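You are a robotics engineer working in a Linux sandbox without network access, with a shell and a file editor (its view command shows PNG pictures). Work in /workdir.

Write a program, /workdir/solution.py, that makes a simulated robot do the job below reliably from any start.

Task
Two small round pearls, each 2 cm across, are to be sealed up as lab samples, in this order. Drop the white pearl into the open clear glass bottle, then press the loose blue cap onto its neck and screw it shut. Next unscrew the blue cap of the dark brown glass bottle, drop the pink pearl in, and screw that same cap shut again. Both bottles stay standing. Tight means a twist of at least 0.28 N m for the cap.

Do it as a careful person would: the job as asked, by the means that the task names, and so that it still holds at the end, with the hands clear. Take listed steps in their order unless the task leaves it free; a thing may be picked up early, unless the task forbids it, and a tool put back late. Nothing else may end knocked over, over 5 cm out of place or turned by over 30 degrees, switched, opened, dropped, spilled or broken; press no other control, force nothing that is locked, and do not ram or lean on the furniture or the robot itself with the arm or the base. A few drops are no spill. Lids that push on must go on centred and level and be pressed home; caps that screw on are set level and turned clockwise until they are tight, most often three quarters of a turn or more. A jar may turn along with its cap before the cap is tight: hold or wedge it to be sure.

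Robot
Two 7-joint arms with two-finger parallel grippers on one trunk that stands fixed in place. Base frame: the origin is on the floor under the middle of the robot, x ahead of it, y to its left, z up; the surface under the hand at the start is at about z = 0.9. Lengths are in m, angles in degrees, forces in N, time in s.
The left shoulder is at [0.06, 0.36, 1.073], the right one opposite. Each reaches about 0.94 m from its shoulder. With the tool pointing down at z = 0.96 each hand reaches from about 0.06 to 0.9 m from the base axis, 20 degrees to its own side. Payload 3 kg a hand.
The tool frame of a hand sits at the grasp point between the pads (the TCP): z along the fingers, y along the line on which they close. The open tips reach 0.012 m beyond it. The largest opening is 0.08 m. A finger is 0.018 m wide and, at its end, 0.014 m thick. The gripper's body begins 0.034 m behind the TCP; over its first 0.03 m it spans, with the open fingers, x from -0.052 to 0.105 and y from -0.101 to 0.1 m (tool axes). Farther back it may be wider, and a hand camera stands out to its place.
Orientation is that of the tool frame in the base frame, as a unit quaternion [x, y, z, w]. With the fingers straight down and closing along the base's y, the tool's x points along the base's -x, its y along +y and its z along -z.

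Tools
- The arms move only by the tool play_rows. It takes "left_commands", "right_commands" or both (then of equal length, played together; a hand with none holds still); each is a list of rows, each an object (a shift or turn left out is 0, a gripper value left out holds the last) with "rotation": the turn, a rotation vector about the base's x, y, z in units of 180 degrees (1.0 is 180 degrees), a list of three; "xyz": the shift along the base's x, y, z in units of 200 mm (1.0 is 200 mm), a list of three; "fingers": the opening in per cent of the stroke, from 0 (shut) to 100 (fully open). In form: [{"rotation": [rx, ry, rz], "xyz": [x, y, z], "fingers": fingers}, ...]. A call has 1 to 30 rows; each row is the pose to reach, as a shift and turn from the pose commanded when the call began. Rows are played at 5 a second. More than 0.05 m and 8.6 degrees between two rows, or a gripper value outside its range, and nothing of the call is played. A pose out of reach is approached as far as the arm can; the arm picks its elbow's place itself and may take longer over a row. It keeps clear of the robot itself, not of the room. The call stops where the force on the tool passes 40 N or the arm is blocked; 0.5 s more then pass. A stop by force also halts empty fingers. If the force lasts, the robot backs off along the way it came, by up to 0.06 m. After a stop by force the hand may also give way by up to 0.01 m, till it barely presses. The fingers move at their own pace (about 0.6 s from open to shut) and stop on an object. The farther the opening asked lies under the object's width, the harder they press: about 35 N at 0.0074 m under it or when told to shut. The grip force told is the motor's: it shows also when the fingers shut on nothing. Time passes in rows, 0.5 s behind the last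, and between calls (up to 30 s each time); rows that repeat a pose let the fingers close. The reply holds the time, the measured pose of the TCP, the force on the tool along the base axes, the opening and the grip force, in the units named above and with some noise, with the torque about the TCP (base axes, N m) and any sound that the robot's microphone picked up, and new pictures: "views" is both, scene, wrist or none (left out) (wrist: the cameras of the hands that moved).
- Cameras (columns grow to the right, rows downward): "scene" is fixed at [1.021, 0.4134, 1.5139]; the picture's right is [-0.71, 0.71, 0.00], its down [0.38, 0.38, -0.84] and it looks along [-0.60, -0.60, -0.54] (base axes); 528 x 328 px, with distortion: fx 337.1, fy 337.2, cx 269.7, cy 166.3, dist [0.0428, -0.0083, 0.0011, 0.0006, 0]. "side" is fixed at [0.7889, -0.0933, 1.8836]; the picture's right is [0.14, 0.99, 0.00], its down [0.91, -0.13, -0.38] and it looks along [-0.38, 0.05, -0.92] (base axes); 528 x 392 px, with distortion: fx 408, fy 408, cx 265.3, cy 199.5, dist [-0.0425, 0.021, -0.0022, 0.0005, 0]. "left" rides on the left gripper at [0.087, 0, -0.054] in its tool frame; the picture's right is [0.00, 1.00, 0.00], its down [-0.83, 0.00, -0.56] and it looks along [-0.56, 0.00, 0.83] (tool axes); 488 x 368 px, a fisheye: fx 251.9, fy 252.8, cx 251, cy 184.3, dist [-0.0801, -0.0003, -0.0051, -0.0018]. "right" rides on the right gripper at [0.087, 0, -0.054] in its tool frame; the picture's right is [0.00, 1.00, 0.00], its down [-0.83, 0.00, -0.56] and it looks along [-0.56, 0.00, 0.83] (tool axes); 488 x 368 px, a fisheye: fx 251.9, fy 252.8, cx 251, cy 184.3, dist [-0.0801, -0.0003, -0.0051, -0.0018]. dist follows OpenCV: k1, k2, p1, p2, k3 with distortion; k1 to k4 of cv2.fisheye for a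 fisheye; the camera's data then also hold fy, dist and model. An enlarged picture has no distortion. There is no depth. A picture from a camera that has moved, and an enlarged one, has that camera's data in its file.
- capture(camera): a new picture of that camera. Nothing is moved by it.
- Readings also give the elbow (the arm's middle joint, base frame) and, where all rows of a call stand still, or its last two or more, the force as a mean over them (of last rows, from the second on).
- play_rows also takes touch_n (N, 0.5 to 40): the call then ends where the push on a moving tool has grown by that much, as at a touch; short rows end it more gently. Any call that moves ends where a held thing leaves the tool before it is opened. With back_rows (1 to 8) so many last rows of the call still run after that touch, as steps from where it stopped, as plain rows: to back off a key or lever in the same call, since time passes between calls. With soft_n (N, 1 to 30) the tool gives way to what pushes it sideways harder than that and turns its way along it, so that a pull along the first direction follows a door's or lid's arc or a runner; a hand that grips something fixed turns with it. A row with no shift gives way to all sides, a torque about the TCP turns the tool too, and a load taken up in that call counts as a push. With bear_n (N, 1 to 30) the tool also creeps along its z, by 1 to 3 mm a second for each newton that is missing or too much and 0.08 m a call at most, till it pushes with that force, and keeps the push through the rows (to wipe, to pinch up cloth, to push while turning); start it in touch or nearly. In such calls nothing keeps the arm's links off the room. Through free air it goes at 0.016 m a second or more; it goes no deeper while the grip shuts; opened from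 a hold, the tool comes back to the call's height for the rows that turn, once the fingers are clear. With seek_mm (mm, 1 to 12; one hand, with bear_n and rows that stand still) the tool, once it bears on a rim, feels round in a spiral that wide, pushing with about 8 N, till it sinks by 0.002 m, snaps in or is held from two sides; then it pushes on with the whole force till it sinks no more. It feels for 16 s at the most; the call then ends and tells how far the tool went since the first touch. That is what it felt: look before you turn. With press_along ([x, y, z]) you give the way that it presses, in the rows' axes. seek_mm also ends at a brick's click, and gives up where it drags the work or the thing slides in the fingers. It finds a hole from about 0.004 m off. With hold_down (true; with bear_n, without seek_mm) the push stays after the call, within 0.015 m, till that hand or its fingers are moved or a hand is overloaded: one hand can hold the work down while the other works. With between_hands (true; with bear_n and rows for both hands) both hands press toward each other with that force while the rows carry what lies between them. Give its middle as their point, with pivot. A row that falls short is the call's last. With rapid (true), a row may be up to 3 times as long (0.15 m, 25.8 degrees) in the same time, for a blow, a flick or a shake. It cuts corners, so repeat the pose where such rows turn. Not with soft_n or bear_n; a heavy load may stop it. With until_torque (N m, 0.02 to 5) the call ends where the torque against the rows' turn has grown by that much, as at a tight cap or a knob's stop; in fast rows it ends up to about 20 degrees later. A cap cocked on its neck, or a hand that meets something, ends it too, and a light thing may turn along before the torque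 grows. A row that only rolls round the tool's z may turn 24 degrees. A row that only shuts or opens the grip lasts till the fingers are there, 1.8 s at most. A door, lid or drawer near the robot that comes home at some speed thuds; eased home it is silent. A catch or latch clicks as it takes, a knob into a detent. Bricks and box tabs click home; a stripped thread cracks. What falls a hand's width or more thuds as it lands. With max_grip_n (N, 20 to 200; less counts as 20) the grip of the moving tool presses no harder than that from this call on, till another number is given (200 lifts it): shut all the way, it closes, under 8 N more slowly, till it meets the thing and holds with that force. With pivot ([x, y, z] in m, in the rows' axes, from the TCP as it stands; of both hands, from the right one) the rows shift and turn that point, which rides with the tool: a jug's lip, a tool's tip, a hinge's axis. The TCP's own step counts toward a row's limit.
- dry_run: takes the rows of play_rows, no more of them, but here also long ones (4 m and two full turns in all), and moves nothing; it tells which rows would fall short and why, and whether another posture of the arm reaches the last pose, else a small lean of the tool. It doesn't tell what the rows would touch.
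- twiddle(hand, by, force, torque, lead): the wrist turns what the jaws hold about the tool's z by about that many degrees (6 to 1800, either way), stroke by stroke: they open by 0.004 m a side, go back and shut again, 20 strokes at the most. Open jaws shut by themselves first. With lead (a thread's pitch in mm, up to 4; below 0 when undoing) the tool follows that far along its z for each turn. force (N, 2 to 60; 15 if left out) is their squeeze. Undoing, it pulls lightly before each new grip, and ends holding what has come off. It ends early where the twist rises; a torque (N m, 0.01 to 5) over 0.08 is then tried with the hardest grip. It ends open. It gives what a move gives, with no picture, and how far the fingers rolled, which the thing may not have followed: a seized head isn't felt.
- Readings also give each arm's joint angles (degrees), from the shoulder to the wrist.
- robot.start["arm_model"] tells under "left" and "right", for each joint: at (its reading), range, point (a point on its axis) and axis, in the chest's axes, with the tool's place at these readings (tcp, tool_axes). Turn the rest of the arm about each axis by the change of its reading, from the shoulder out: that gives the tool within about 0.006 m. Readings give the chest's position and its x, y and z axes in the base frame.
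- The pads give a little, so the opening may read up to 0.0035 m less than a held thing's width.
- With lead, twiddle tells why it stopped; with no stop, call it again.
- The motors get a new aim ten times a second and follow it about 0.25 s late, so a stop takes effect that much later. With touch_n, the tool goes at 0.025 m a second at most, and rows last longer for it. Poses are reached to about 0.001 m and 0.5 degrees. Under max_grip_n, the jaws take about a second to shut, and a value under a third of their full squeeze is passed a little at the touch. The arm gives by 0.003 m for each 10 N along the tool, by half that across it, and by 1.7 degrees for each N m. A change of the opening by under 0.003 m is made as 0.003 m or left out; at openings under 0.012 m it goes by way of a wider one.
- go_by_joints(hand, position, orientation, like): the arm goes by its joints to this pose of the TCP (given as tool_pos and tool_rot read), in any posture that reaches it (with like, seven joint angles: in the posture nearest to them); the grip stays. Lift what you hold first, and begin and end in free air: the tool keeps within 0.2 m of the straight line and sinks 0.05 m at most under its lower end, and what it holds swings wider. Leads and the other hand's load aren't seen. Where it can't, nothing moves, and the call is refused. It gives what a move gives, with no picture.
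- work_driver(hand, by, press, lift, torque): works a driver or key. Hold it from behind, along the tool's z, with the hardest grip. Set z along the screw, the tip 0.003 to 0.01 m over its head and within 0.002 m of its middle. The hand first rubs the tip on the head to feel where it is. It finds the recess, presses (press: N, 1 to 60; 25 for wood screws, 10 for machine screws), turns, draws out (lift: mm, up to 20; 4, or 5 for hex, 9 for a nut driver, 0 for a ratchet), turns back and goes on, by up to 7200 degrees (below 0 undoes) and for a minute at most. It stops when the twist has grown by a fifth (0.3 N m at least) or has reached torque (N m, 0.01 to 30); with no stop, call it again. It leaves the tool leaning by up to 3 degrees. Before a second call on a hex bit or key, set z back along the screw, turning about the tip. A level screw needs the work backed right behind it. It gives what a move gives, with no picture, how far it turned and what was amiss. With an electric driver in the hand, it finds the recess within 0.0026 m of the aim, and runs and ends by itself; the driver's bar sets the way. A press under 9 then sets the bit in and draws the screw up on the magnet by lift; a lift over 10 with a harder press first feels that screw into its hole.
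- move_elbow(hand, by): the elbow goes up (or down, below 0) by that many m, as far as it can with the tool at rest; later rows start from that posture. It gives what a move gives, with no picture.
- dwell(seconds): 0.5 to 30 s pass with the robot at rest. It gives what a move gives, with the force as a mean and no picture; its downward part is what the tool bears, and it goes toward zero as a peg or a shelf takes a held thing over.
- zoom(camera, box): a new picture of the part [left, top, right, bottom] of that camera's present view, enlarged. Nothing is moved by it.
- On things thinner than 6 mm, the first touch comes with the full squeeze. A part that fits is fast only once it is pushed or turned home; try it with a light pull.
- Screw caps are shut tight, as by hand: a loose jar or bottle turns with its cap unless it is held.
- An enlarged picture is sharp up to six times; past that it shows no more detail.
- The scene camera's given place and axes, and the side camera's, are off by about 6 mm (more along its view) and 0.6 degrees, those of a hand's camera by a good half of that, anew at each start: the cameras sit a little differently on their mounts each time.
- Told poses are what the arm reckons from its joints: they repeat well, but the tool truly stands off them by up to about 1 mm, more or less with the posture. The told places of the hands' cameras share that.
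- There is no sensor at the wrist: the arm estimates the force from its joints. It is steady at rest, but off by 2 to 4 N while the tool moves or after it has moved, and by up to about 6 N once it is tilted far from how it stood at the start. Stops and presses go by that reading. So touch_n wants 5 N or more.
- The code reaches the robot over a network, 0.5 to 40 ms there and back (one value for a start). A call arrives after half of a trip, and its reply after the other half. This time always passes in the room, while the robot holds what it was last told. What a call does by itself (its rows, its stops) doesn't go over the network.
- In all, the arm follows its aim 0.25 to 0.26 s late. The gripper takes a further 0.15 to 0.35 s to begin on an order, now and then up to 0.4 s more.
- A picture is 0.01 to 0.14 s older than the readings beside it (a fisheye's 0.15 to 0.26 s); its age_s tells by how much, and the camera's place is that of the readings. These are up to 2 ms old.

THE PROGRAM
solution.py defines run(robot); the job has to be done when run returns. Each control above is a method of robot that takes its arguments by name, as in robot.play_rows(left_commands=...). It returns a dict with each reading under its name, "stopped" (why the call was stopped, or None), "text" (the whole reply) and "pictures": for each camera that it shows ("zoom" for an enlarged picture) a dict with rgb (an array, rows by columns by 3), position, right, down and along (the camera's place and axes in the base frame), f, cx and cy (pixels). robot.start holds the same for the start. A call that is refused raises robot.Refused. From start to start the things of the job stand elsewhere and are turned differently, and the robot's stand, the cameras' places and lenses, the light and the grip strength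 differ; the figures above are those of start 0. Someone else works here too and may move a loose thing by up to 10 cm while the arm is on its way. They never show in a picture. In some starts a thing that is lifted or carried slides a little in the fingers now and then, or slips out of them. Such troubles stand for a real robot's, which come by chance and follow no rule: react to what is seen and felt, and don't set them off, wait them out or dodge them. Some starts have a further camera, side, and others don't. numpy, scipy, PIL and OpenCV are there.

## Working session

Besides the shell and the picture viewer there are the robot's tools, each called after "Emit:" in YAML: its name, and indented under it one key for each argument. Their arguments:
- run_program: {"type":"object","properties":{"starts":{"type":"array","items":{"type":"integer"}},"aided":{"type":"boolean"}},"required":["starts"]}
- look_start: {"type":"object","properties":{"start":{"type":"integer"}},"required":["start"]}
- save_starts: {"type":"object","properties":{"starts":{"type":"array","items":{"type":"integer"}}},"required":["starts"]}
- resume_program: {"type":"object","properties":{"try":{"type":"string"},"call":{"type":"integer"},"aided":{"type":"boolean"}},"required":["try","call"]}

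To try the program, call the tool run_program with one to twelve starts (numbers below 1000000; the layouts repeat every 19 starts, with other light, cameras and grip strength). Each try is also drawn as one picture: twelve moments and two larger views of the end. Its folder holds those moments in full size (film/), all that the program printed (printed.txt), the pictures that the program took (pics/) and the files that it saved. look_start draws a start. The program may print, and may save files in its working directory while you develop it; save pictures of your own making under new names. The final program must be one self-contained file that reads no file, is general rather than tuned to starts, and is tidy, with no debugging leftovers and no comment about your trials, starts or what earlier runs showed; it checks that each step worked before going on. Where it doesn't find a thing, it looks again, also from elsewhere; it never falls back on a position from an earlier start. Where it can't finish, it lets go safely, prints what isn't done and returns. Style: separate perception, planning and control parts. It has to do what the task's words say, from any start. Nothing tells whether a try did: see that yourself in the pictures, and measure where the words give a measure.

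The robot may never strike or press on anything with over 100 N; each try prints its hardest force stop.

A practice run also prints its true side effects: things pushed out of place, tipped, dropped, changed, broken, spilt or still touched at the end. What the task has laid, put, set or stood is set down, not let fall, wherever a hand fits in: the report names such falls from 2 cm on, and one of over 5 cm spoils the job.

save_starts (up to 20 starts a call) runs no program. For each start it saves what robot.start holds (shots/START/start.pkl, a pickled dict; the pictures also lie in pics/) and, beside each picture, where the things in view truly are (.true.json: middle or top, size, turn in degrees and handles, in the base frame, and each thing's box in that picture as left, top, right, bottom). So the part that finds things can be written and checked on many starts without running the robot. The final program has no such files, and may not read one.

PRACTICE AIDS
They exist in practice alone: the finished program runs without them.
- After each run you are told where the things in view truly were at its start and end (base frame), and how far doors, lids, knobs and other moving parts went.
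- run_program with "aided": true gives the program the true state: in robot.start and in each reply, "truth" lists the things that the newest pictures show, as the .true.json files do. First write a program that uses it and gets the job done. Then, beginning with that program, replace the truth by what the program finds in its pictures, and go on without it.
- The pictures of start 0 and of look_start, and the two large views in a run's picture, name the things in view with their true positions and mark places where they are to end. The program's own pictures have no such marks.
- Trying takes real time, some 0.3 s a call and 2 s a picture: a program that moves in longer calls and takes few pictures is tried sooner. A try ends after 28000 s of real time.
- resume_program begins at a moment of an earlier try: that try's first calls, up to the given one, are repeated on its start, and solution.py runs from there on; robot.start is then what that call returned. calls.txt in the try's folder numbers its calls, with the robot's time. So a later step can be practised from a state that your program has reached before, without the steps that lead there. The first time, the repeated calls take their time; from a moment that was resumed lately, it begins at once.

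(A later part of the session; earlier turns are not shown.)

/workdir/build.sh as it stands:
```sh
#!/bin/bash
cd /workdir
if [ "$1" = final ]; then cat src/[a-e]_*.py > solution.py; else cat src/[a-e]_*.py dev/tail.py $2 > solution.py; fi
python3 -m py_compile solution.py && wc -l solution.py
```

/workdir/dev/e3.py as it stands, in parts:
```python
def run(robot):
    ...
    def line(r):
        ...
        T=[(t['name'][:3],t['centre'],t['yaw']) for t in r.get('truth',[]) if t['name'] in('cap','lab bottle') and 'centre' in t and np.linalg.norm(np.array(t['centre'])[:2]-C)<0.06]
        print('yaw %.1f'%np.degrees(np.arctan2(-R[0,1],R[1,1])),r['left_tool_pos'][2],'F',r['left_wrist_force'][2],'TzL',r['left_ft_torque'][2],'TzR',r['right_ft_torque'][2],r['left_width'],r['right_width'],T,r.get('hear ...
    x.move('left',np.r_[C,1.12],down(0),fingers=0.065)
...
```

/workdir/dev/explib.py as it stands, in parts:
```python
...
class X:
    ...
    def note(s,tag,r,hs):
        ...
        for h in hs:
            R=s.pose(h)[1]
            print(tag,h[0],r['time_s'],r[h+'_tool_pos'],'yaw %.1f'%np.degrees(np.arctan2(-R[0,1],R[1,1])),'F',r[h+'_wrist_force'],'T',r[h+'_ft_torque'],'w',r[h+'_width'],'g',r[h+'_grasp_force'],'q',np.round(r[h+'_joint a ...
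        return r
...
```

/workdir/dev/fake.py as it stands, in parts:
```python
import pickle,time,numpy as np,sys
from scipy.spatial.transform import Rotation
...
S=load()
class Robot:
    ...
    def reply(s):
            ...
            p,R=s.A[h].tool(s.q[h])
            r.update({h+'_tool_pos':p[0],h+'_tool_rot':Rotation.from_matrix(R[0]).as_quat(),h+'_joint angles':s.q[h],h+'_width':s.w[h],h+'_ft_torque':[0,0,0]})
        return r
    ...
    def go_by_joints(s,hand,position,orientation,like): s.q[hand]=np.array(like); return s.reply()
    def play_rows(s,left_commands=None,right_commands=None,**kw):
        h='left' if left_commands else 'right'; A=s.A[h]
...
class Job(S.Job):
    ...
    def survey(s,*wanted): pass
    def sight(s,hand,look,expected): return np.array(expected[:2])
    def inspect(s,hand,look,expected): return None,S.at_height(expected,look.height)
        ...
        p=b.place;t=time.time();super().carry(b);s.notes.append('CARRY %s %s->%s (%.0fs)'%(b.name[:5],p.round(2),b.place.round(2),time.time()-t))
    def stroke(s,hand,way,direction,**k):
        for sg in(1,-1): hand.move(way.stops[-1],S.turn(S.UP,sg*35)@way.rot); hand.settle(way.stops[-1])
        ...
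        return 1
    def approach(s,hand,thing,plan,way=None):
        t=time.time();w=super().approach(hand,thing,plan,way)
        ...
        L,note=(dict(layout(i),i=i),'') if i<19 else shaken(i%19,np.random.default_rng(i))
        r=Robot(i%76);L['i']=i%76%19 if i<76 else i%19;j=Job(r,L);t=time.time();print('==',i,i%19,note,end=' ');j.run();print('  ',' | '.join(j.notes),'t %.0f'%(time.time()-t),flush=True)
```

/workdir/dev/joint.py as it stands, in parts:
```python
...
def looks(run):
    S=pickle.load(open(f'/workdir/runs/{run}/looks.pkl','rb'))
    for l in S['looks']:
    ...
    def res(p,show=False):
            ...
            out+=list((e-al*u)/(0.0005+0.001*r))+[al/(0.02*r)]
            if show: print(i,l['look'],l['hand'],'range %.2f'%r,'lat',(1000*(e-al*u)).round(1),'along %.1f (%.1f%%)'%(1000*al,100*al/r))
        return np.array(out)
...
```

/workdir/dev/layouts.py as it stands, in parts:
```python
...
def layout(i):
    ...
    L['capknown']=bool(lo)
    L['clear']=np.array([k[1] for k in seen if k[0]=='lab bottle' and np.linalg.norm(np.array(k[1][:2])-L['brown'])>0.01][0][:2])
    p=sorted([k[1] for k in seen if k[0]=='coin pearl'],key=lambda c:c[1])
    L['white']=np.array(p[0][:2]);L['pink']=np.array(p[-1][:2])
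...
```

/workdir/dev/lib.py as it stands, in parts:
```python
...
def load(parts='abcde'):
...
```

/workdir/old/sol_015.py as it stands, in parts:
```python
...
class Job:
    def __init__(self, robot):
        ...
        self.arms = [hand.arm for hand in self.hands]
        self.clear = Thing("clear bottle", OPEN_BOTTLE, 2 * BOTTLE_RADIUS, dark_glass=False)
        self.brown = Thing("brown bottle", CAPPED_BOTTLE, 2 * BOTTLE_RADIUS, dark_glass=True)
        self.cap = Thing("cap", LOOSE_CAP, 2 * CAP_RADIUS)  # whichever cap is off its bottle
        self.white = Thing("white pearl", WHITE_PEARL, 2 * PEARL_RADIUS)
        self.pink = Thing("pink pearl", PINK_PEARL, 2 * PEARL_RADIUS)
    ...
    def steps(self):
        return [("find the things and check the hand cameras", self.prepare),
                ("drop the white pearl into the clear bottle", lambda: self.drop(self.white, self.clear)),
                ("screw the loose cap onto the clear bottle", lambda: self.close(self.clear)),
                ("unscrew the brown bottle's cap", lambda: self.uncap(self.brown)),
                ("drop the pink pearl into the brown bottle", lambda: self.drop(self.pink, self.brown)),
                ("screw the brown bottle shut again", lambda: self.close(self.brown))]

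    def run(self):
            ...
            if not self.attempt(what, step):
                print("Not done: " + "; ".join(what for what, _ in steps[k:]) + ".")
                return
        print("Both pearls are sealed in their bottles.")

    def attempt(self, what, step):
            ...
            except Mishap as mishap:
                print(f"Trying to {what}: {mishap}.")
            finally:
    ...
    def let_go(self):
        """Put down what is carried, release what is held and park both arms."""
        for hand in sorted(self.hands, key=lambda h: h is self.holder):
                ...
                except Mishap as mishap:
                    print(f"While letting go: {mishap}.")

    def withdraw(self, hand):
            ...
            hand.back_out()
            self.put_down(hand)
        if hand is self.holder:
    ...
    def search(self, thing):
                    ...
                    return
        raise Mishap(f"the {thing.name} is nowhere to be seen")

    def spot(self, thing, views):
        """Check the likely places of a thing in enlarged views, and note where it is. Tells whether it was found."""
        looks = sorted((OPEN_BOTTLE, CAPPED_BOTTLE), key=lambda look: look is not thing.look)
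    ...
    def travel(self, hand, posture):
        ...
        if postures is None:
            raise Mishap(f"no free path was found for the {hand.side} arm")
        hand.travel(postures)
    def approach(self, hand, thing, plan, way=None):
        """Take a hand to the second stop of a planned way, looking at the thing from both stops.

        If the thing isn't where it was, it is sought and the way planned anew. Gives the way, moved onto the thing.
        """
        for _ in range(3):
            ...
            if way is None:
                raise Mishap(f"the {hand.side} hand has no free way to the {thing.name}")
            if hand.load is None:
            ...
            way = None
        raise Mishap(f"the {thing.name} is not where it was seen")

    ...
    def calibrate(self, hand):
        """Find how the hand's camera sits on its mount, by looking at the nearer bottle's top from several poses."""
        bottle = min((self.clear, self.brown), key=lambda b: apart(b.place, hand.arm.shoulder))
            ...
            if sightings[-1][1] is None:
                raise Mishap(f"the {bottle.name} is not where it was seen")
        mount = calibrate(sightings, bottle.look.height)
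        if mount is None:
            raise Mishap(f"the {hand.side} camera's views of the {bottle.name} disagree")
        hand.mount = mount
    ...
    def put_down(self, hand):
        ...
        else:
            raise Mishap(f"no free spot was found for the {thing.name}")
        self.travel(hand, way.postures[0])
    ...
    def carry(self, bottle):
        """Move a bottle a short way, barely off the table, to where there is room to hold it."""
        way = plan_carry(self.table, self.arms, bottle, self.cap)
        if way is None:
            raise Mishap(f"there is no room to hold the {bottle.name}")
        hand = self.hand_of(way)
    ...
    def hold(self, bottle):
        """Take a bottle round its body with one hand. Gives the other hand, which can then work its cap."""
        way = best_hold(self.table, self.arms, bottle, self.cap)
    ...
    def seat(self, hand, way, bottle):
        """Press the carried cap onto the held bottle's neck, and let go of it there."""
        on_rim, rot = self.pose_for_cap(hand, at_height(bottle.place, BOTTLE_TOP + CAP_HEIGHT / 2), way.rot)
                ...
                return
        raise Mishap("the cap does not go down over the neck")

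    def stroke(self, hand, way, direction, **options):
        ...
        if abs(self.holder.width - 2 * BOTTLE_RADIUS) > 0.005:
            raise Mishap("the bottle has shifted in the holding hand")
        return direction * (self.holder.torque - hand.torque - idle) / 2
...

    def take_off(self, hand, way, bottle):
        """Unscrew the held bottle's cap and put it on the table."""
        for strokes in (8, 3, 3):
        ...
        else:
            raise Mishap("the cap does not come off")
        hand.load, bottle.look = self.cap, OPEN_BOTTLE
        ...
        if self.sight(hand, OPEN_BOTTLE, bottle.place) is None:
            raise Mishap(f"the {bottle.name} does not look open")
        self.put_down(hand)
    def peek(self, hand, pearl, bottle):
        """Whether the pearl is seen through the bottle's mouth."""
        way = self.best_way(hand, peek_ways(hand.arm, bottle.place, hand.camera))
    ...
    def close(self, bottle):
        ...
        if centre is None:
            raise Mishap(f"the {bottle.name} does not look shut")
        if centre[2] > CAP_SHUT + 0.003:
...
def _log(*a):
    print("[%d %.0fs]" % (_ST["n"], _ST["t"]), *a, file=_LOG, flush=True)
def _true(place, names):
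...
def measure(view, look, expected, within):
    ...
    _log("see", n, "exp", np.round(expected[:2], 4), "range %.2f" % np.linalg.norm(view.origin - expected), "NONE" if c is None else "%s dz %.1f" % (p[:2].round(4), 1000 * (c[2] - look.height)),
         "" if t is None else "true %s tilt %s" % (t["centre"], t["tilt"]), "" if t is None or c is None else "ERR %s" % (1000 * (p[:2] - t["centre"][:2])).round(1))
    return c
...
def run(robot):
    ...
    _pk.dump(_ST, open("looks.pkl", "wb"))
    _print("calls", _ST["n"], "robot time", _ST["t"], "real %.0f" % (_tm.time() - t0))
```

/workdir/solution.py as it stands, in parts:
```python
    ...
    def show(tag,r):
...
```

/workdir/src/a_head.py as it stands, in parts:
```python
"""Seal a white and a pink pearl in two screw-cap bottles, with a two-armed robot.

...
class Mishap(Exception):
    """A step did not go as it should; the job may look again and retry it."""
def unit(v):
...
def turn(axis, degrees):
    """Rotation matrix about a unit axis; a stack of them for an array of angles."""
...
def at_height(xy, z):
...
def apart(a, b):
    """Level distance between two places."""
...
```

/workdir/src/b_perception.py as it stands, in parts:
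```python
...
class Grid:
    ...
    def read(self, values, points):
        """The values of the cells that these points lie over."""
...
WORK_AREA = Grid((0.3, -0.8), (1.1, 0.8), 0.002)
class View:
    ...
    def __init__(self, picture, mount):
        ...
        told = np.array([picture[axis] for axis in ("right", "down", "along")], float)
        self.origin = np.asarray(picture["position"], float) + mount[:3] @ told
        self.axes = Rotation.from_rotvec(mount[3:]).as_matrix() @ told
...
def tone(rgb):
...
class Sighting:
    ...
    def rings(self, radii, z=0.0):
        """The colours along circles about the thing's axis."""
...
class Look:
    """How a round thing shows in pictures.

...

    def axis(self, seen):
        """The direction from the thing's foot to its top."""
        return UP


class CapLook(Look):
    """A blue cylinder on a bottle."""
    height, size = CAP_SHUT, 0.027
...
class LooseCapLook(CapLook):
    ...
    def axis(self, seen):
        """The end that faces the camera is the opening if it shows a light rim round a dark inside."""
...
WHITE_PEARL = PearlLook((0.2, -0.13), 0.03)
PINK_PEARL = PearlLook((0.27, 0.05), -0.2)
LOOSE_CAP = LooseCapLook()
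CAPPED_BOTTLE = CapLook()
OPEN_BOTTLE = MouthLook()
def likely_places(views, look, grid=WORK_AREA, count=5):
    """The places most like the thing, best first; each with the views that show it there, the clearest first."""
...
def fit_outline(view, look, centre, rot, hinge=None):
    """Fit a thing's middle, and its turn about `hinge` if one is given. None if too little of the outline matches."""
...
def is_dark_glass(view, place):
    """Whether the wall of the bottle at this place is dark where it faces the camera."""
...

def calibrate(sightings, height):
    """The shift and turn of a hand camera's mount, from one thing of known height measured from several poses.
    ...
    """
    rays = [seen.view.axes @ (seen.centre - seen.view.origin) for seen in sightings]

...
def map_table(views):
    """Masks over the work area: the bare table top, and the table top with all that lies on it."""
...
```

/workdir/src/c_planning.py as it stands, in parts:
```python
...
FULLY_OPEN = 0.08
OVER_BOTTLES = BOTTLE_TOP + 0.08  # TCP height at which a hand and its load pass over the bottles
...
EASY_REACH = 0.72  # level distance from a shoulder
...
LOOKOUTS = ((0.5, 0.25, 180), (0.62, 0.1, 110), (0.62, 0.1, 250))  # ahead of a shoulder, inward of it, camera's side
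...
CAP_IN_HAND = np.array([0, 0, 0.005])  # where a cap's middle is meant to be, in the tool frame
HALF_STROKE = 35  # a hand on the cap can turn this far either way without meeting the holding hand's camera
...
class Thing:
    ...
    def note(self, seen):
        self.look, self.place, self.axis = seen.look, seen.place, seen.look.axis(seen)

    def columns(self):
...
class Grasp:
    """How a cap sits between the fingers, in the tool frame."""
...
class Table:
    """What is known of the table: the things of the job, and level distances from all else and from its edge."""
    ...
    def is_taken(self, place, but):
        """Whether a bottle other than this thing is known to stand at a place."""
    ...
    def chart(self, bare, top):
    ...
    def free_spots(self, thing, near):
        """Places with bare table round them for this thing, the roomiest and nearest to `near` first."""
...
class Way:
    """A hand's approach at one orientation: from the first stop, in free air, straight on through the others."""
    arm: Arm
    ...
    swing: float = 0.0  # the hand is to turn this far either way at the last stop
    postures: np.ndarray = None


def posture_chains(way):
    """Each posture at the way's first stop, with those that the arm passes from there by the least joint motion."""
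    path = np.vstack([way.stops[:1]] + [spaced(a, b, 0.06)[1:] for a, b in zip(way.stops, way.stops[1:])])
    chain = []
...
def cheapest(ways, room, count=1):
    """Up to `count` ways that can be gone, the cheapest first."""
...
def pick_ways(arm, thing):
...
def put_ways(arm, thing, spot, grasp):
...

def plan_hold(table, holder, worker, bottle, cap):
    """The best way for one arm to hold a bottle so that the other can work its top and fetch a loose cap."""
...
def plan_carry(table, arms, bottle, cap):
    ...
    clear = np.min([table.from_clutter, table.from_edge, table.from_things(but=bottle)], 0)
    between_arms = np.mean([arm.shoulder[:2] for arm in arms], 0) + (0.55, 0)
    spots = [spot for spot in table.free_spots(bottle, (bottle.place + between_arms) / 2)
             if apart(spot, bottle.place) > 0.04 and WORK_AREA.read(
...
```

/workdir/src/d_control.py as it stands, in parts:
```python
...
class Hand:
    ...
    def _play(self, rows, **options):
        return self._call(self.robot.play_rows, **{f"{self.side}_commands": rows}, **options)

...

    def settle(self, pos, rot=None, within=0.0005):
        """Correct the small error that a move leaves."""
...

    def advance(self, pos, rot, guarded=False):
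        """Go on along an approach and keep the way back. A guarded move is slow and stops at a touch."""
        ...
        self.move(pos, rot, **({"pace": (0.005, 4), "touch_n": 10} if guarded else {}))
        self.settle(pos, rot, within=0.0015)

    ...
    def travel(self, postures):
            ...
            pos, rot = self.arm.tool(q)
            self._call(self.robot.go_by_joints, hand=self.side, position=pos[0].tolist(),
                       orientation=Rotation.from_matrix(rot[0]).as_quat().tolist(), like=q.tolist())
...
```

```bash
cd /workdir && cat > src/e_job.py <<'E'


# ------------------------------------------------------------------------------------------------- the job

ATTEMPTS = 6
TIGHT_TWIST = 0.45  # as the arms read it; less their error, that is still above the 0.28 N m asked for
AMPLE_TWIST = 0.7
CARRY_LIFT = 0.005


class Job:
    def __init__(self, robot):
        readings = dict(robot.start)
        self.hands = [Hand(robot, side, readings) for side in SIDES]
        self.arms = [hand.arm for hand in self.hands]
        self.clear = Thing("clear bottle", OPEN_BOTTLE, 2 * BOTTLE_RADIUS, dark_glass=False)
        self.brown = Thing("brown bottle", CAPPED_BOTTLE, 2 * BOTTLE_RADIUS, dark_glass=True)
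        self.cap = Thing("cap", LOOSE_CAP, 2 * CAP_RADIUS)  # whichever cap is off its bottle
        self.white = Thing("white pearl", WHITE_PEARL, 2 * PEARL_RADIUS)
        self.pink = Thing("pink pearl", PINK_PEARL, 2 * PEARL_RADIUS)
        uncharted = np.zeros(WORK_AREA.xy.shape[:2])
        self.table = Table([self.clear, self.brown, self.cap, self.white, self.pink], uncharted, uncharted)
        self.holder = None  # the hand that holds a bottle

    def steps(self):
        return [("find the things and check the hand cameras", self.prepare),
                ("drop the white pearl into the clear bottle", lambda: self.drop(self.white, self.clear)),
                ("screw the loose cap onto the clear bottle", lambda: self.close(self.clear)),
                ("unscrew the brown bottle's cap", lambda: self.uncap(self.brown)),
                ("drop the pink pearl into the brown bottle", lambda: self.drop(self.pink, self.brown)),
                ("screw the brown bottle shut again", lambda: self.close(self.brown))]

    def run(self):
        self.let_go()
        steps = self.steps()
        for k, (what, step) in enumerate(steps):
            if not self.attempt(what, step):
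                print("Not done: " + "; ".join(what for what, _ in steps[k:]) + ".")
                return
        print("Both pearls are sealed in their bottles.")

    def attempt(self, what, step):
        for _ in range(ATTEMPTS):
            try:
                step()
                return True
            except Mishap as mishap:
                print(f"Trying to {what}: {mishap}.")
            finally:
                self.let_go()
        return False

    def let_go(self):
        """Put down what is carried, release what is held and park both arms."""
        for hand in sorted(self.hands, key=lambda h: h is self.holder):
            for _ in range(3):
                try:
                    self.withdraw(hand)
                    break
                except Mishap as mishap:
                    print(f"While letting go: {mishap}.")

    def withdraw(self, hand):
        if hand.load is not None:
            hand.back_out()
            self.put_down(hand)
        if hand is self.holder:
            hand.open(FULLY_OPEN)
            self.holder = None
        elif hand.way_out:
            hand.open(min(max(hand.width + 0.012, 0.04), FULLY_OPEN))
        hand.back_out()
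        hand.open(FULLY_OPEN)
        self.travel(hand, hand.arm.rest)

    # Keeping track of the things

    def survey(self, *needed):
        """Look over the table from the parked hands. Needed things that don't show from there are searched for."""
        views = {hand.wide_view(): hand for hand in self.hands}
        missing = [thing for thing in self.table.things if thing.on_table and not self.spot(thing, views)]
        self.table.chart(*map_table(views))
        for thing in needed:
            if thing in missing:
                self.locate(thing)

    def locate(self, thing):
        if not self.search(thing):
            raise Mishap(f"the {thing.name} is nowhere to be seen")

    def search(self, thing):
        """Look for a thing from where the hands are, and then from other places. Tells whether it was found."""
        free = [hand for hand in self.hands if hand is not self.holder]
        if self.spot(thing, {hand.wide_view(): hand for hand in free}):
            return True
        for lookout, hand in product(LOOKOUTS, free):
            if hand.load is None and (way := self.best_way(hand, [lookout_way(hand.arm, *lookout)])):
                self.travel(hand, way.postures[0])
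                found = self.spot(thing, {hand.wide_view(): hand})
                self.travel(hand, hand.arm.rest)
                if found:
                    return True
        return False

    def spot(self, thing, views):
        """Check the likely places of a thing in enlarged views, and note where it is. Tells whether it was found."""
        looks = sorted((OPEN_BOTTLE, CAPPED_BOTTLE), key=lambda look: look is not thing.look)
        for look in looks if thing.is_bottle else [thing.look]:
            likely = likely_places(list(views), look)
            if thing.place is not None:
                likely.sort(key=lambda candidate: apart(candidate[0], thing.place) > 0.02)
            for place, clearest in likely:
                if self.table.is_taken(place, but=thing):
                    continue
                for view in clearest:
                    if thing.is_bottle and is_dark_glass(view, place) != thing.dark_glass:
                        continue
                    if seen := self.sight(views[view], look, place):
                        thing.note(seen)
                        return True
        return False

    def sight(self, hand, look, place):
        """A sighting of a thing near this place, in an enlarged view of this hand; None if it isn't there."""
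        expected = at_height(place, look.height)
        return measure(hand.close_view(expected, look.size + 0.025), look, expected, 0.02)

    def confirm(self, hand, thing):
        """Whether a hand sees the thing about where it was; its exact place is noted."""
        if seen := self.sight(hand, thing.look, thing.place):
            thing.note(seen)
        return seen is not None

    def has_moved(self, hand, thing):
        """Whether a hand, from afar, sees the thing at another place than the one noted."""
        now = replace(thing)
        thing.place, noted = None, thing.place
        found = self.spot(now, {hand.wide_view(): hand})
        thing.place = noted
        return found and not now.lies_like(thing)

    def check_grasp(self, hand):
        """Measure how the carried cap sits between the fingers. Tells whether it could be seen well enough."""
        expected = hand.pos + hand.rot @ hand.grasp.centre
        view = hand.close_view(expected, LOOSE_CAP.size + 0.012)
        rot = hand.rot @ turn((0, 1, 0), -hand.grasp.tilt)
        if seen := fit_outline(view, LOOSE_CAP, expected, rot, hinge=hand.rot[:, 1]):
            hand.grasp = Grasp((seen.centre - hand.pos) @ hand.rot, -seen.rot[:, 2] @ hand.rot)
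        return seen is not None

    # Getting there

    def partner(self, hand):
        return self.hands[1 - self.hands.index(hand)]

    def hand_of(self, way):
        return self.hands[self.arms.index(way.arm)]

    def room(self, hand, but=None):
        other = self.partner(hand)
        return self.table.room(other.arm, other.joints, but)

    def best_way(self, hand, ways, thing=None):
        return next(iter(cheapest(ways, self.room(hand, but=thing))), None)

    def fetching_hand(self, thing, bottle=None):
        """The hand that best gets at a thing; if possible one that can also bring it over this bottle."""
        def effort(hand):
            pick = self.best_way(hand, pick_ways(hand.arm, thing), thing)
            drop = bottle and self.best_way(hand, drop_ways(hand.arm, bottle.place), bottle)
            return pick is None, drop is None, sum(way.cost for way in (pick, drop) if way)
        return min(self.hands, key=effort)

    def travel(self, hand, posture):
        if hand.is_at(posture):
            return
        postures = route(hand.arm, self.room(hand), hand.joints, posture, FULLY_OPEN)
        if postures is None:
            raise Mishap(f"no free path was found for the {hand.side} arm")
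        hand.travel(postures)

    def approach(self, hand, thing, plan, way=None):
        """Take a hand to the second stop of a planned way, looking at the thing from both stops.

        If the thing doesn't lie as it did, it is sought and the way planned anew. Gives the way, moved onto the thing.
        """
        for _ in range(3):
            way, planned = way or plan(), replace(thing)
            if way is None:
                raise Mishap(f"the {hand.side} hand has no free way to the {thing.name}")
            if hand.load is None:
                hand.open(way.opening)
            self.travel(hand, way.postures[0])
            found = self.confirm(hand, thing)
            if found and thing.lies_like(planned):
                hand.advance(way.shifted(thing.place - planned.place).stops[1], way.rot)
                view_is_blocked = hand.load is self.cap
                found = view_is_blocked or self.confirm(hand, thing)
                if found and thing.lies_like(planned):
                    return way.shifted(thing.place - planned.place)
            hand.back_out()
            if not found:
                self.locate(thing)
            way = None
        raise Mishap(f"the {thing.name} is not where it was seen")

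    def reach_top(self, hand, bottle):
        return self.approach(hand, bottle, lambda: self.best_way(
            hand, twist_ways(hand.arm, bottle.place, self.holder.rot), bottle))

    # Handling the things

    def calibrate(self, hand):
        """Find how the hand's camera sits on its mount, by looking at the nearer bottle's top from several poses."""
        bottle = min((self.clear, self.brown), key=lambda b: apart(b.place, hand.arm.shoulder))
        way = self.approach(hand, bottle, lambda: self.best_way(hand, calibration_ways(hand.arm, bottle.place)))
        sightings = []
        for stop, swings in ((1, -1), (2, 0), (2, 2), (1, 0)):
            hand.step(way.stops[stop] - hand.pos, swings * way.swing * UP)
            sightings.append(self.sight(hand, bottle.look, bottle.place))
            if sightings[-1] is None:
                raise Mishap(f"the {bottle.name} is not where it was seen")
        mount = calibrate(sightings)
        if mount is None:
            raise Mishap(f"the {hand.side} camera's views of the {bottle.name} disagree")
        hand.mount = mount
        hand.way_out.clear()
        self.withdraw(hand)

    def pick(self, hand, thing):
        way = self.approach(hand, thing, lambda: self.best_way(hand, pick_ways(hand.arm, thing), thing))
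        hand.advance(way.stops[-1], way.rot, guarded=True, within=0.001)
        hand.grip(thing.width, GENTLE_GRIP)
        hand.load, hand.grasp, thing.place = thing, Grasp(CAP_IN_HAND, thing.axis @ hand.rot), None
        hand.back_out()

    def put_down(self, hand):
        """Set the hand's load on a free spot, toward the middle between the arms."""
        thing = hand.load
        if thing is self.cap and thing.is_upright:
            self.check_grasp(hand)
        spots = [spot for spot in self.table.free_spots(thing, (hand.pos[:2] + between(self.arms)) / 2)
                 if apart(spot, hand.arm.shoulder) < EASY_REACH]
        for spot in spots[:60]:
            if way := self.best_way(hand, put_ways(hand.arm, thing, spot, hand.grasp)):
                break
        else:
            raise Mishap(f"no free spot was found for the {thing.name}")
        self.travel(hand, way.postures[0])
        hand.advance(way.stops[1], way.rot)
        hand.advance(way.stops[-1] + 0.012 * UP, way.rot, guarded=True)
        hand.step(-0.016 * UP, pace=(0.0015, 4), touch_n=7, may_stop=True)
        hand.open(way.opening)
        thing.place = spot
        if thing is self.cap:
            thing.axis = hand.rot @ hand.grasp.axis
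        hand.back_out()

    def stand_up(self, cap):
        """Roll a fallen cap over, one grip at a time, until its top is up."""
        for _ in range(4):
            if cap.is_upright:
                return
            hand = self.fetching_hand(cap)
            self.pick(hand, cap)
            self.withdraw(hand)
            self.survey(cap)
        raise Mishap("the cap does not come to lie with its top up")

    def carry(self, bottle):
        """Move a bottle a short way, barely off the table, to where there is room to hold it."""
        way = plan_carry(self.table, self.arms, bottle, self.cap)
        if way is None:
            raise Mishap(f"there is no room to hold the {bottle.name}")
        hand = self.hand_of(way)
        way = self.approach(hand, bottle, lambda: None, way)
        top, spot = way.stops[-2:]
        hand.advance(top, way.rot, guarded=True, within=0.001)
        hand.grip(2 * (CAP_RADIUS if bottle.look is CAPPED_BOTTLE else MOUTH_RADII[1]), FIRM_GRIP)
        try:
            hand.move(top + CARRY_LIFT * UP, way.rot, pace=(0.002, 4))
            hand.move(spot + CARRY_LIFT * UP, way.rot, pace=(0.005, 4), touch_n=12)
        finally:
            bottle.place = hand.pos[:2]
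            hand.way_out = [at_height(hand.pos, OVER_BOTTLES)]
            hand.move(at_height(hand.pos, top[2] - 0.001), pace=(0.001, 4), touch_n=7, may_stop=True)
        self.withdraw(hand)

    def hold(self, bottle):
        """Take a bottle round its body with one hand. Gives the other hand, which can then work its cap."""
        way = best_hold(self.table, self.arms, bottle, self.cap)
        if way is None:
            self.carry(bottle)
            self.survey(bottle)
            way = best_hold(self.table, self.arms, bottle, self.cap)
        if way is None:
            raise Mishap(f"there is no room to hold the {bottle.name}")
        hand = self.hand_of(way)
        worker = self.partner(hand)
        way = self.approach(hand, bottle, lambda: plan_hold(self.table, hand.arm, worker.arm, bottle, self.cap), way)
        self.holder = hand
        hand.advance(way.stops[2], way.rot, guarded=True)
        if self.has_moved(worker, bottle):
            raise Mishap(f"the {bottle.name} is not where it was seen")
        hand.advance(way.stops[3], way.rot, guarded=True, within=0.001)
        hand.grip(bottle.width, FULL_GRIP)
        return worker

    def seat(self, hand, way, bottle):
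        """Press the carried cap onto the held bottle's neck, and let go of it there."""
        if not self.check_grasp(hand) or abs(hand.grasp.tilt) > 10:
            raise Mishap("the cap sits askew between the fingers")
        rot = way.rot @ turn((0, 1, 0), hand.grasp.tilt)
        on_rim = at_height(bottle.place, BOTTLE_TOP + CAP_HEIGHT / 2) - rot @ hand.grasp.centre
        hand.advance(on_rim + 0.006 * UP, rot, within=0.0006)
        for options in ({}, {"seek_mm": 5}):
            hand.press(12, **options)
            if hand.pos[2] < on_rim[2] - 0.009:
                hand.open(way.opening)
                self.cap.on_table, bottle.look = False, CAPPED_BOTTLE
                hand.settle(way.stops[-1], way.rot)
                return
        raise Mishap("the cap does not go down over the neck")

    def regrip(self, hand, way, side, force=FIRM_GRIP):
        """Take a new grip on the cap, with the hand turned to one side. Gives the twist that is read without load."""
        hand.open(way.opening)
        rot = turn(UP, side * HALF_STROKE) @ way.rot
        hand.move(way.stops[-1], rot)
        hand.settle(way.stops[-1], rot)
        idle = self.twist(hand)
        hand.grip(2 * CAP_RADIUS, force)
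        if abs(self.holder.width - 2 * BOTTLE_RADIUS) > 0.005:
            raise Mishap("the bottle has shifted in the holding hand")
        return idle

    def twist(self, hand):
        """The clockwise twist on the cap, as the mean of what the two hands feel."""
        return (hand.torque - self.holder.torque) / 2

    def tighten(self, hand, way):
        """Run the cap down in strokes until it resists, then draw it up in small steps. Tells whether it got tight."""
        for _ in range(12):
            self.regrip(hand, way, 1)
            if not hand.screw(-2 * HALF_STROKE, pace=(0.01, 4), until_torque=0.35, may_stop=True):
                continue
            idle = self.regrip(hand, way, 1)
            for _ in range(2 * HALF_STROKE // 3):
                hand.screw(-3)
                if self.twist(hand) - idle > AMPLE_TWIST:
                    break
            if self.twist(hand) - idle > TIGHT_TWIST:
                return True
        return False

    def take_off(self, hand, way, bottle):
        """Unscrew the held bottle's cap and put it on the table."""
        for strokes in (8, 3, 5):
            for force in [FULL_GRIP] + [FIRM_GRIP] * (strokes - 1):
                self.regrip(hand, way, -1, force)
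                hand.screw(2 * HALF_STROKE, pace=(0.01, 6))
            still_on = hand.step(0.022 * UP, pace=(0.002, 8), touch_n=9, may_stop=True)
            if not still_on:
                break
            hand.move(way.stops[-1])
        else:
            raise Mishap("the cap does not come off")
        hand.load, hand.grasp = self.cap, Grasp(CAP_IN_HAND, UP @ hand.rot)
        self.cap.on_table, self.cap.place, self.cap.axis, bottle.look = True, None, UP, OPEN_BOTTLE
        hand.back_out()
        if not self.confirm(hand, bottle):
            raise Mishap(f"the {bottle.name} does not look open")
        self.put_down(hand)

    def peek(self, hand, pearl, bottle):
        """Whether the pearl is seen through the bottle's mouth."""
        way = self.best_way(hand, peek_ways(hand.arm, bottle.place, hand.camera))
        if way is None:
            return False
        self.travel(hand, way.postures[0])
        return lies_inside(hand.close_view(bottle.centre, bottle.look.size), pearl.look, bottle.place)

    # The steps

    def prepare(self):
        self.survey(*self.table.things)
        for hand in self.hands:
            if not hand.mount.any():
                self.calibrate(hand)

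    def drop(self, pearl, bottle):
        self.survey(bottle)
        if pearl.place is None and not self.search(pearl):
            nearer = min(self.hands, key=lambda h: apart(bottle.place, h.arm.shoulder))
            if not self.peek(nearer, pearl, bottle):
                raise Mishap(f"the {pearl.name} is nowhere to be seen")
        else:
            hand = self.fetching_hand(pearl, bottle)
            self.pick(hand, pearl)
            way = self.approach(hand, bottle, lambda: self.best_way(hand, drop_ways(hand.arm, bottle.place), bottle))
            hand.advance(way.stops[-1], way.rot, guarded=True)
            hand.open(way.opening)
            hand.back_out()
            if not self.peek(hand, pearl, bottle) and self.search(pearl):
                raise Mishap(f"the {pearl.name} fell beside the {bottle.name}")
        pearl.on_table = False

    def close(self, bottle):
        self.survey(bottle)
        self.cap.on_table = bottle.look is OPEN_BOTTLE
        if self.cap.on_table:
            if self.cap.place is None:
                self.locate(self.cap)
            self.stand_up(self.cap)
        hand = self.hold(bottle)
        if self.cap.on_table:
            self.pick(hand, self.cap)
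            if not self.cap.is_upright:
                raise Mishap("the cap does not lie with its top up")
        way = self.reach_top(hand, bottle)
        if self.cap.on_table:
            self.seat(hand, way, bottle)
        else:
            hand.advance(way.stops[-1], way.rot, guarded=True)
        tight = self.tighten(hand, way)
        hand.open(way.opening)
        hand.back_out()
        seen = self.sight(hand, CAPPED_BOTTLE, bottle.place)
        if seen is None:
            raise Mishap(f"the {bottle.name} does not look shut")
        if not tight or seen.rise > 0.003:
            hand.advance(way.stops[-1], way.rot, guarded=True)
            self.take_off(hand, way, bottle)
            raise Mishap("the cap did not run home on its thread")

    def uncap(self, bottle):
        self.survey(bottle)
        if bottle.look is CAPPED_BOTTLE:
            self.cap.on_table = False
            hand = self.hold(bottle)
            way = self.reach_top(hand, bottle)
            hand.advance(way.stops[-1], way.rot, guarded=True)
            self.take_off(hand, way, bottle)
        self.cap.on_table = True


def run(robot):
    Job(robot).run()
E
python3 - <<'E'
def edit(p,*pairs):
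    s=open(p).read()
    for a,b in pairs:
        assert s.count(a)>=1,a
        s=s.replace(a,b)
    open(p,'w').write(s)
edit('src/b_perception.py',
('''    def axis(self, seen):
        """The direction from the thing's foot to its top."""''','''    def axis(self, seen, before):
        """The direction from the thing's foot to its top, given what it was taken to be before."""'''),
('''    def axis(self, seen):
        """The end that faces the camera is the opening if it shows a light rim round a dark inside."""
        facing = np.sign(seen.rot[:, 2] @ (seen.view.origin - seen.centre))
        light = tone(seen.rings(CAP_RADIUS * np.array([0.75, 0.8, 0.9, 0.93, 0.96]), facing * CAP_HEIGHT / 2))[..., 2]
        hollow = np.median(light[2:].max(0) - light[:2].mean(0)) > 0.15
        return seen.rot[:, 2] * (-facing if hollow else facing)
''','''    def axis(self, seen, before):
        """The end that faces the camera is the opening if it shows a light rim round a dark inside."""
        line = seen.rot[:, 2]
        facing = line @ unit(seen.view.origin - seen.centre)
        if abs(facing) < 0.3:
            return line if line @ before > 0 else -line
        end = np.sign(facing)
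        light = tone(seen.rings(CAP_RADIUS * np.array([0.75, 0.8, 0.9, 0.93, 0.96]), end * CAP_HEIGHT / 2))[..., 2]
        hollow = np.median(light[2:].max(0) - light[:2].mean(0)) > 0.15
        return line * (-end if hollow else end)
'''),
('def calibrate(sightings, height):','def calibrate(sightings):'),
('''    rays = [seen''','''    height = sightings[0].look.height
    rays = [seen'''))
edit('src/c_planning.py',
('''seen.look.axis(seen)
''','''seen.look.axis(seen, self.axis)

    def lies_like(self, other):
        return apart(self.place, other.place) < 0.012 and self.axis @ other.axis > np.cos(np.radians(15))
'''),
('''    postures: np.ndarray = None

''','''    postures: np.ndarray = None

    def shifted(self, offset):
        return replace(self, stops=self.stops + at_height(offset, 0))

'''),
('''    between_arms = np.mean([arm.shoulder[:2] for arm in arms], 0) + (0.55, 0)
''',''),('(bottle.place + between_arms) / 2','(bottle.place + between(arms)) / 2'),
('''def plan_hold(''','''def between(arms):
    """The place on the table that both arms reach best."""
    return np.mean([arm.shoulder[:2] for arm in arms], 0) + (0.55, 0)


def plan_hold('''))
edit('src/d_control.py',
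('within=0.0005):','within=0.0012):'),
('def advance(self, pos, rot, guarded=False):','def advance(self, pos, rot, guarded=False, within=0.0015):'),
('self.settle(pos, rot, within=0.0015)','self.settle(pos, rot, within)'))
E
cat > dev/tail.py <<'E'


# development logging
import pickle as _pk, time as _tm, traceback as _tb
_LOG = open("log.txt", "w")
_ST = {"n": 0, "truth": [], "t": 0, "looks": [], "seen": []}
_NAMES = {id(WHITE_PEARL): "white", id(PINK_PEARL): "pink", id(LOOSE_CAP): "cap", id(CAPPED_BOTTLE): "capped", id(OPEN_BOTTLE): "mouth"}
def _log(*a):
    print("[%d %.0fs]" % (_ST["n"], _ST["t"]), *a, file=_LOG, flush=True)
def _true(place, names):
    c = [t for t in _ST["truth"] if "centre" in t and t["name"] in names]
    return min(c, key=lambda t: apart(t["centre"], place), default=None)
def _near(pos):
    return [(t["name"][:3], t["centre"], t["yaw"], t["tilt"]) for t in (_true(pos, [n]) for n in ("cap", "lab bottle")) if t and apart(t["centre"], pos) < 0.1]
class _Spy:
    def __init__(s, robot):
        s._r = robot; s.start = robot.start; s.Refused = robot.Refused
        for c in SIDES:
            if c not in s.start["pictures"]: s.start["pictures"][c] = robot.capture(camera=c)["pictures"][c]
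    def __getattr__(s, name):
        def call(**kw):
            try:
                r = getattr(s._r, name)(**kw)
            except s.Refused as e:
                _log("REFUSED", name, e); raise
            _ST["n"] += 1; _ST["t"] = r.get("time_s", _ST["t"])
            if "truth" in r: _ST["truth"] = r["truth"]
            for t in r.get("truth", []):
                if "centre" in t and t["name"] in ("cap", "lab bottle", "coin pearl"): _ST["seen"].append((_ST["n"], t["name"], t["centre"], t["tilt"], t["yaw"]))
            if name in ("play_rows", "go_by_joints"):
                h = kw.get("hand") or ("left" if "left_commands" in kw else "right")
                R = Rotation.from_quat(r[h + "_tool_rot"]).as_matrix()
                opt = {k: v for k, v in kw.items() if k not in ("hand", "position", "orientation", "like", "left_commands", "right_commands")}
                held = [t for t in r.get("truth", []) if "centre" in t and t["name"] in ("cap", "coin pearl") and np.linalg.norm(np.subtract(t["centre"], r[h + "_tool_pos"])) < 0.03 and r[h + "_grasp_force"] > 5]
                _log(name[:2], h[0], r[h + "_tool_pos"], "yaw %.1f" % np.degrees(np.arctan2(-R[0, 1], R[1, 1])), "F", r[h + "_wrist_force"], "Tz", r["left_ft_torque"][2], r["right_ft_torque"][2], "w", r[h + "_width"], "g", r[h + "_grasp_force"],
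                     *["in %s t%d y%d" % ((1000 * np.subtract(t["centre"], r[h + "_tool_pos"]) @ R).round().astype(int), t["tilt"], t["yaw"]) for t in held],
                     ("q %s" % np.round(r[h + "_joint angles"]).astype(int).tolist()) if "like" in kw else "", ("OFF %s" % np.round(kw["like"]).astype(int).tolist()) if "like" in kw and np.abs(np.subtract(kw["like"], r[h + "_joint angles"])).max() > 15 else "",
                     opt or "", r.get("heard") or "", ("STOP " + r["stopped"][:150]) if r["stopped"] else "", {k: v for k, v in r.items() if "short" in k or "seek" in k or "sank" in k} or "")
            return r
        return call
def _wrap(cls, name, show=None):
    f = getattr(cls, name)
    def g(self, *a, **k):
        _log(">>", name, *[x.name if isinstance(x, Thing) else x.side for x in a if isinstance(x, (Thing, Hand))])
        r = f(self, *a, **k)
        if show: _log("<<", name, show(self, r, *a))
        return r
    setattr(cls, name, g)
for _n in ("survey", "search", "pick", "put_down", "drop", "hold", "close", "seat", "uncap", "let_go", "carry", "peek", "take_off", "stand_up", "has_moved"):
    _wrap(Job, _n)
_wrap(Job, "calibrate", lambda s, r, h: "%s %s" % ((h.mount[:3] * 1000).round(1), np.degrees(h.mount[3:]).round(2)))
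_wrap(Job, "tighten", lambda s, r, *a: "%s %s" % (r, _near(a[0].pos)))
_wrap(Job, "regrip", lambda s, r, *a: "idle %.2f %s" % (r, _near(a[0].pos)))
def _after_approach(s, r, hand, thing, *a):
    if hand.load in (s.white, s.pink):
        v = hand.close_view(hand.pos, 0.03)
        _ST["looks"].append(dict(call=_ST["n"], picture=v.picture, origin=v.origin, axes=v.axes, look="held_" + _NAMES[id(hand.load.look)], expected=hand.pos, rot=hand.rot, found=None, truth=_true(hand.pos, ["coin pearl"])))
    return "cost %.1f az %.0f tilt %.0f" % (r.cost, np.degrees(np.arctan2(-r.rot[0, 1], r.rot[1, 1])), np.degrees(np.arcsin(np.clip(r.rot[2, 0], -1, 1))))
_wrap(Job, "approach", _after_approach)
_measure = measure
def measure(view, look, expected, within):
    c = _measure(view, look, expected, within)
    n = _NAMES.get(id(look), "?")
    t = _true(expected, {"white": ["coin pearl"], "pink": ["coin pearl"], "mouth": ["lab bottle"]}.get(n, ["cap"]))
    if t and apart(t["centre"], expected) > 0.12: t = None
    _ST["looks"].append(dict(call=_ST["n"], picture=view.picture, origin=view.origin, axes=view.axes, look=n, expected=expected, within=within, found=c and c.centre, truth=t))
    _log("see", n, "exp", np.round(expected[:2], 4), "range %.2f" % np.linalg.norm(view.origin - expected), "NONE" if c is None else "%s dz %.1f sh %.2f" % (c.place.round(4), 1000 * c.rise, c.share), "axis %s" % look.axis(c, UP).round(2) if c and n == "cap" else "",
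         "" if t is None else "true %s tilt %s" % (t["centre"], t["tilt"]), "" if t is None or c is None else "ERR %s" % (1000 * (c.place - t["centre"][:2])).round(1))
    return c
_grasp = Job.check_grasp
def _check_grasp(self, hand):
    close = hand.close_view
    views = []
    hand.close_view = lambda *a: views.append(close(*a)) or views[-1]
    r = _grasp(self, hand)
    del hand.close_view
    t = _true(hand.pos, ["cap"]); v = views[0]
    _ST["looks"].append(dict(call=_ST["n"], picture=v.picture, origin=v.origin, axes=v.axes, look="inhand", expected=hand.pos, rot=hand.rot, found=r or None, truth=t))
    _log("inhand", r, (1000 * hand.grasp.centre).round(1), "tilt %.1f" % hand.grasp.tilt, "" if t is None else "true %s tilt %s" % ((1000 * (t["centre"] - hand.pos) @ hand.rot).round(1), t["tilt"]))
    return r
Job.check_grasp = _check_grasp
_inside = lies_inside
def lies_inside(view, look, place):
    r = _inside(view, look, place)
    _ST["looks"].append(dict(call=_ST["n"], picture=view.picture, origin=view.origin, axes=view.axes, look="inside_" + _NAMES[id(look)], expected=place, found=r, truth=_true(place, ["coin pearl"])))
    _log("inside", r, _ST["looks"][-1]["truth"] and _ST["looks"][-1]["truth"]["centre"])
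    return r
_print = print
def _main(robot):
    Job(robot).run()
def run(robot):
    def both(*a, **k):
        _print(*a, **k)
        if "file" not in k: _log("PRINT", *a)
    globals()["print"] = both
    t0 = _tm.time()
    try:
        _main(_Spy(robot))
    except Exception:
        both(_tb.format_exc())
    for l in _ST["looks"]:
        l["picture"] = {k: v for k, v in l["picture"].items()}
        l["picture"]["rgb"] = cv2.imencode(".png", l["picture"]["rgb"])[1]
    _pk.dump(_ST, open("looks.pkl", "wb"))
    _print("calls", _ST["n"], "robot time", _ST["t"], "real %.0f" % (_tm.time() - t0))
E
python3 - <<'E'
p='/workdir/dev/fake.py';s=open(p).read()
a=s.index('    def sight(');b=s.index('    def calibrate')
s=s[:a]+'''    def sight(s,hand,look,place): return types.SimpleNamespace(look=look,place=np.array(place[:2]),rise=0)
    def confirm(s,hand,thing): return True
    def has_moved(s,hand,thing): return False
    def check_grasp(s,hand): return True
    def tighten(s,hand,way):
        for k in range(3): s.regrip(hand,way,1); hand.screw(-70)
        return True
    def put_down(s,hand):
        t=hand.load;super().put_down(hand);a=t.axis
        if t is s.cap:
            s.notes.append('put %s lean %.0f'%(t.place.round(2),np.degrees(np.arccos(np.clip(a[2],-1,1)))))
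            t.axis=S.UP if a[2]>0.6 else S.unit(a*(1,1,0))
'''+s[b:]
a=s.index('    def stroke');b=s.index('    def approach')
s=s[:a]+s[b:]
s=s.replace('import pickle,','import types,os,pickle,').replace("j.run();","j.cap.axis={'0':S.UP,'1':-S.UP,'2':S.turn(S.UP,i*77.)[0]}[os.environ.get('FLIP','0')];j.run();")
open(p,'w').write(s)
E
./build.sh && cd dev && (python3 fake.py 1 3 5 7 > /tmp/f1.txt 2>&1 & FLIP=1 python3 fake.py 11 16 18 2 > /tmp/f2.txt 2>&1; wait); cat /tmp/f1.txt /tmp/f2.txt
```

```text
1641 solution.py
== 1 1  Both pearls are sealed in their bottles.
   l:clear az-30 t0 c12.5 | CARRY clear [0.66 0.09]->[ 0.63 -0.02] (21s) | l:clear az-165 t85 c9.5 h26 a16/68 | l:brown az70 t85 c6.1 h42 a16/116 | put [ 0.63 -0.2 ] lean 0 | l:brown az70 t85 c8.0 h42 a16/116 t 57
== 3 3  Both pearls are sealed in their bottles.
   l:clear az155 t85 c10.2 h42 a16/143 | r:brown az-149 t85 c7.3 h20 a16/98 | put [0.63 0.1 ] lean 20 | r:brown az-160 t85 c11.6 h23 a7/96 t 41
== 5 5  Both pearls are sealed in their bottles.
   l:clear az-175 t85 c9.5 h107 a16/212 | l:brown az0 t0 c10.6 | CARRY brown [0.75 0.04]->[0.69 0.07] (17s) | l:brown az115 t85 c7.5 h34 a16/114 | put [ 0.72 -0.08] lean 0 | l:brown az115 t85 c10.5 h34 a16/114 t 47
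== 7 7  Both pearls are sealed in their bottles.
   l:clear az180 t85 c14.0 h3 a16/87 | r:brown az-175 t85 c7.1 h23 a16/120 | put [0.66 0.25] lean 20 | r:brown az-165 t85 c11.6 h7 a16/96 t 39
== 11 11  Trying to screw the loose cap onto the clear bottle: there is no room to hold the clear bottle.
Not done: screw the loose cap onto the clear bottle; unscrew the brown bottle's cap; drop the pink pearl into the brown bottle; screw the brown bottle shut again.
   r:cap az-45 t24 c5.1 | put [ 0.63 -0.23] lean 100 | put [ 0.6  -0.17] lean 25 t 68
== 16 16  Both pearls are sealed in their bottles.
   r:cap az44 t24 c5.4 | put [ 0.63 -0.2 ] lean 100 | put [ 0.63 -0.2 ] lean 25 | l:clear az115 t85 c8.5 h59 a16/125 | r:brown az-125 t85 c8.4 h7 a16/58 | put [0.6  0.22] lean 0 | l:pink  az60 t0 c6.2 | r:brown az-125 t85 c11.0 h7 a16/58 t 47
== 18 18  Trying to screw the loose cap onto the clear bottle: there is no room to hold the clear bottle.
Not done: screw the loose cap onto the clear bottle; unscrew the brown bottle's cap; drop the pink pearl into the brown bottle; screw the brown bottle shut again.
   r:cap az-30 t24 c4.4 | put [ 0.63 -0.17] lean 100 | put [ 0.6  -0.11] lean 25 t 36
== 2 2  Both pearls are sealed in their bottles.
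   r:cap az89 t24 c5.5 | put [ 0.75 -0.2 ] lean 100 | put [ 0.69 -0.11] lean 25 | l:clear az175 t85 c11.1 h69 a16/132 | r:brown az-175 t85 c6.6 h56 a16/93 | put [0.6  0.16] lean 0 | r:brown az-170 t85 c8.7 h52 a16/90 t 52
```

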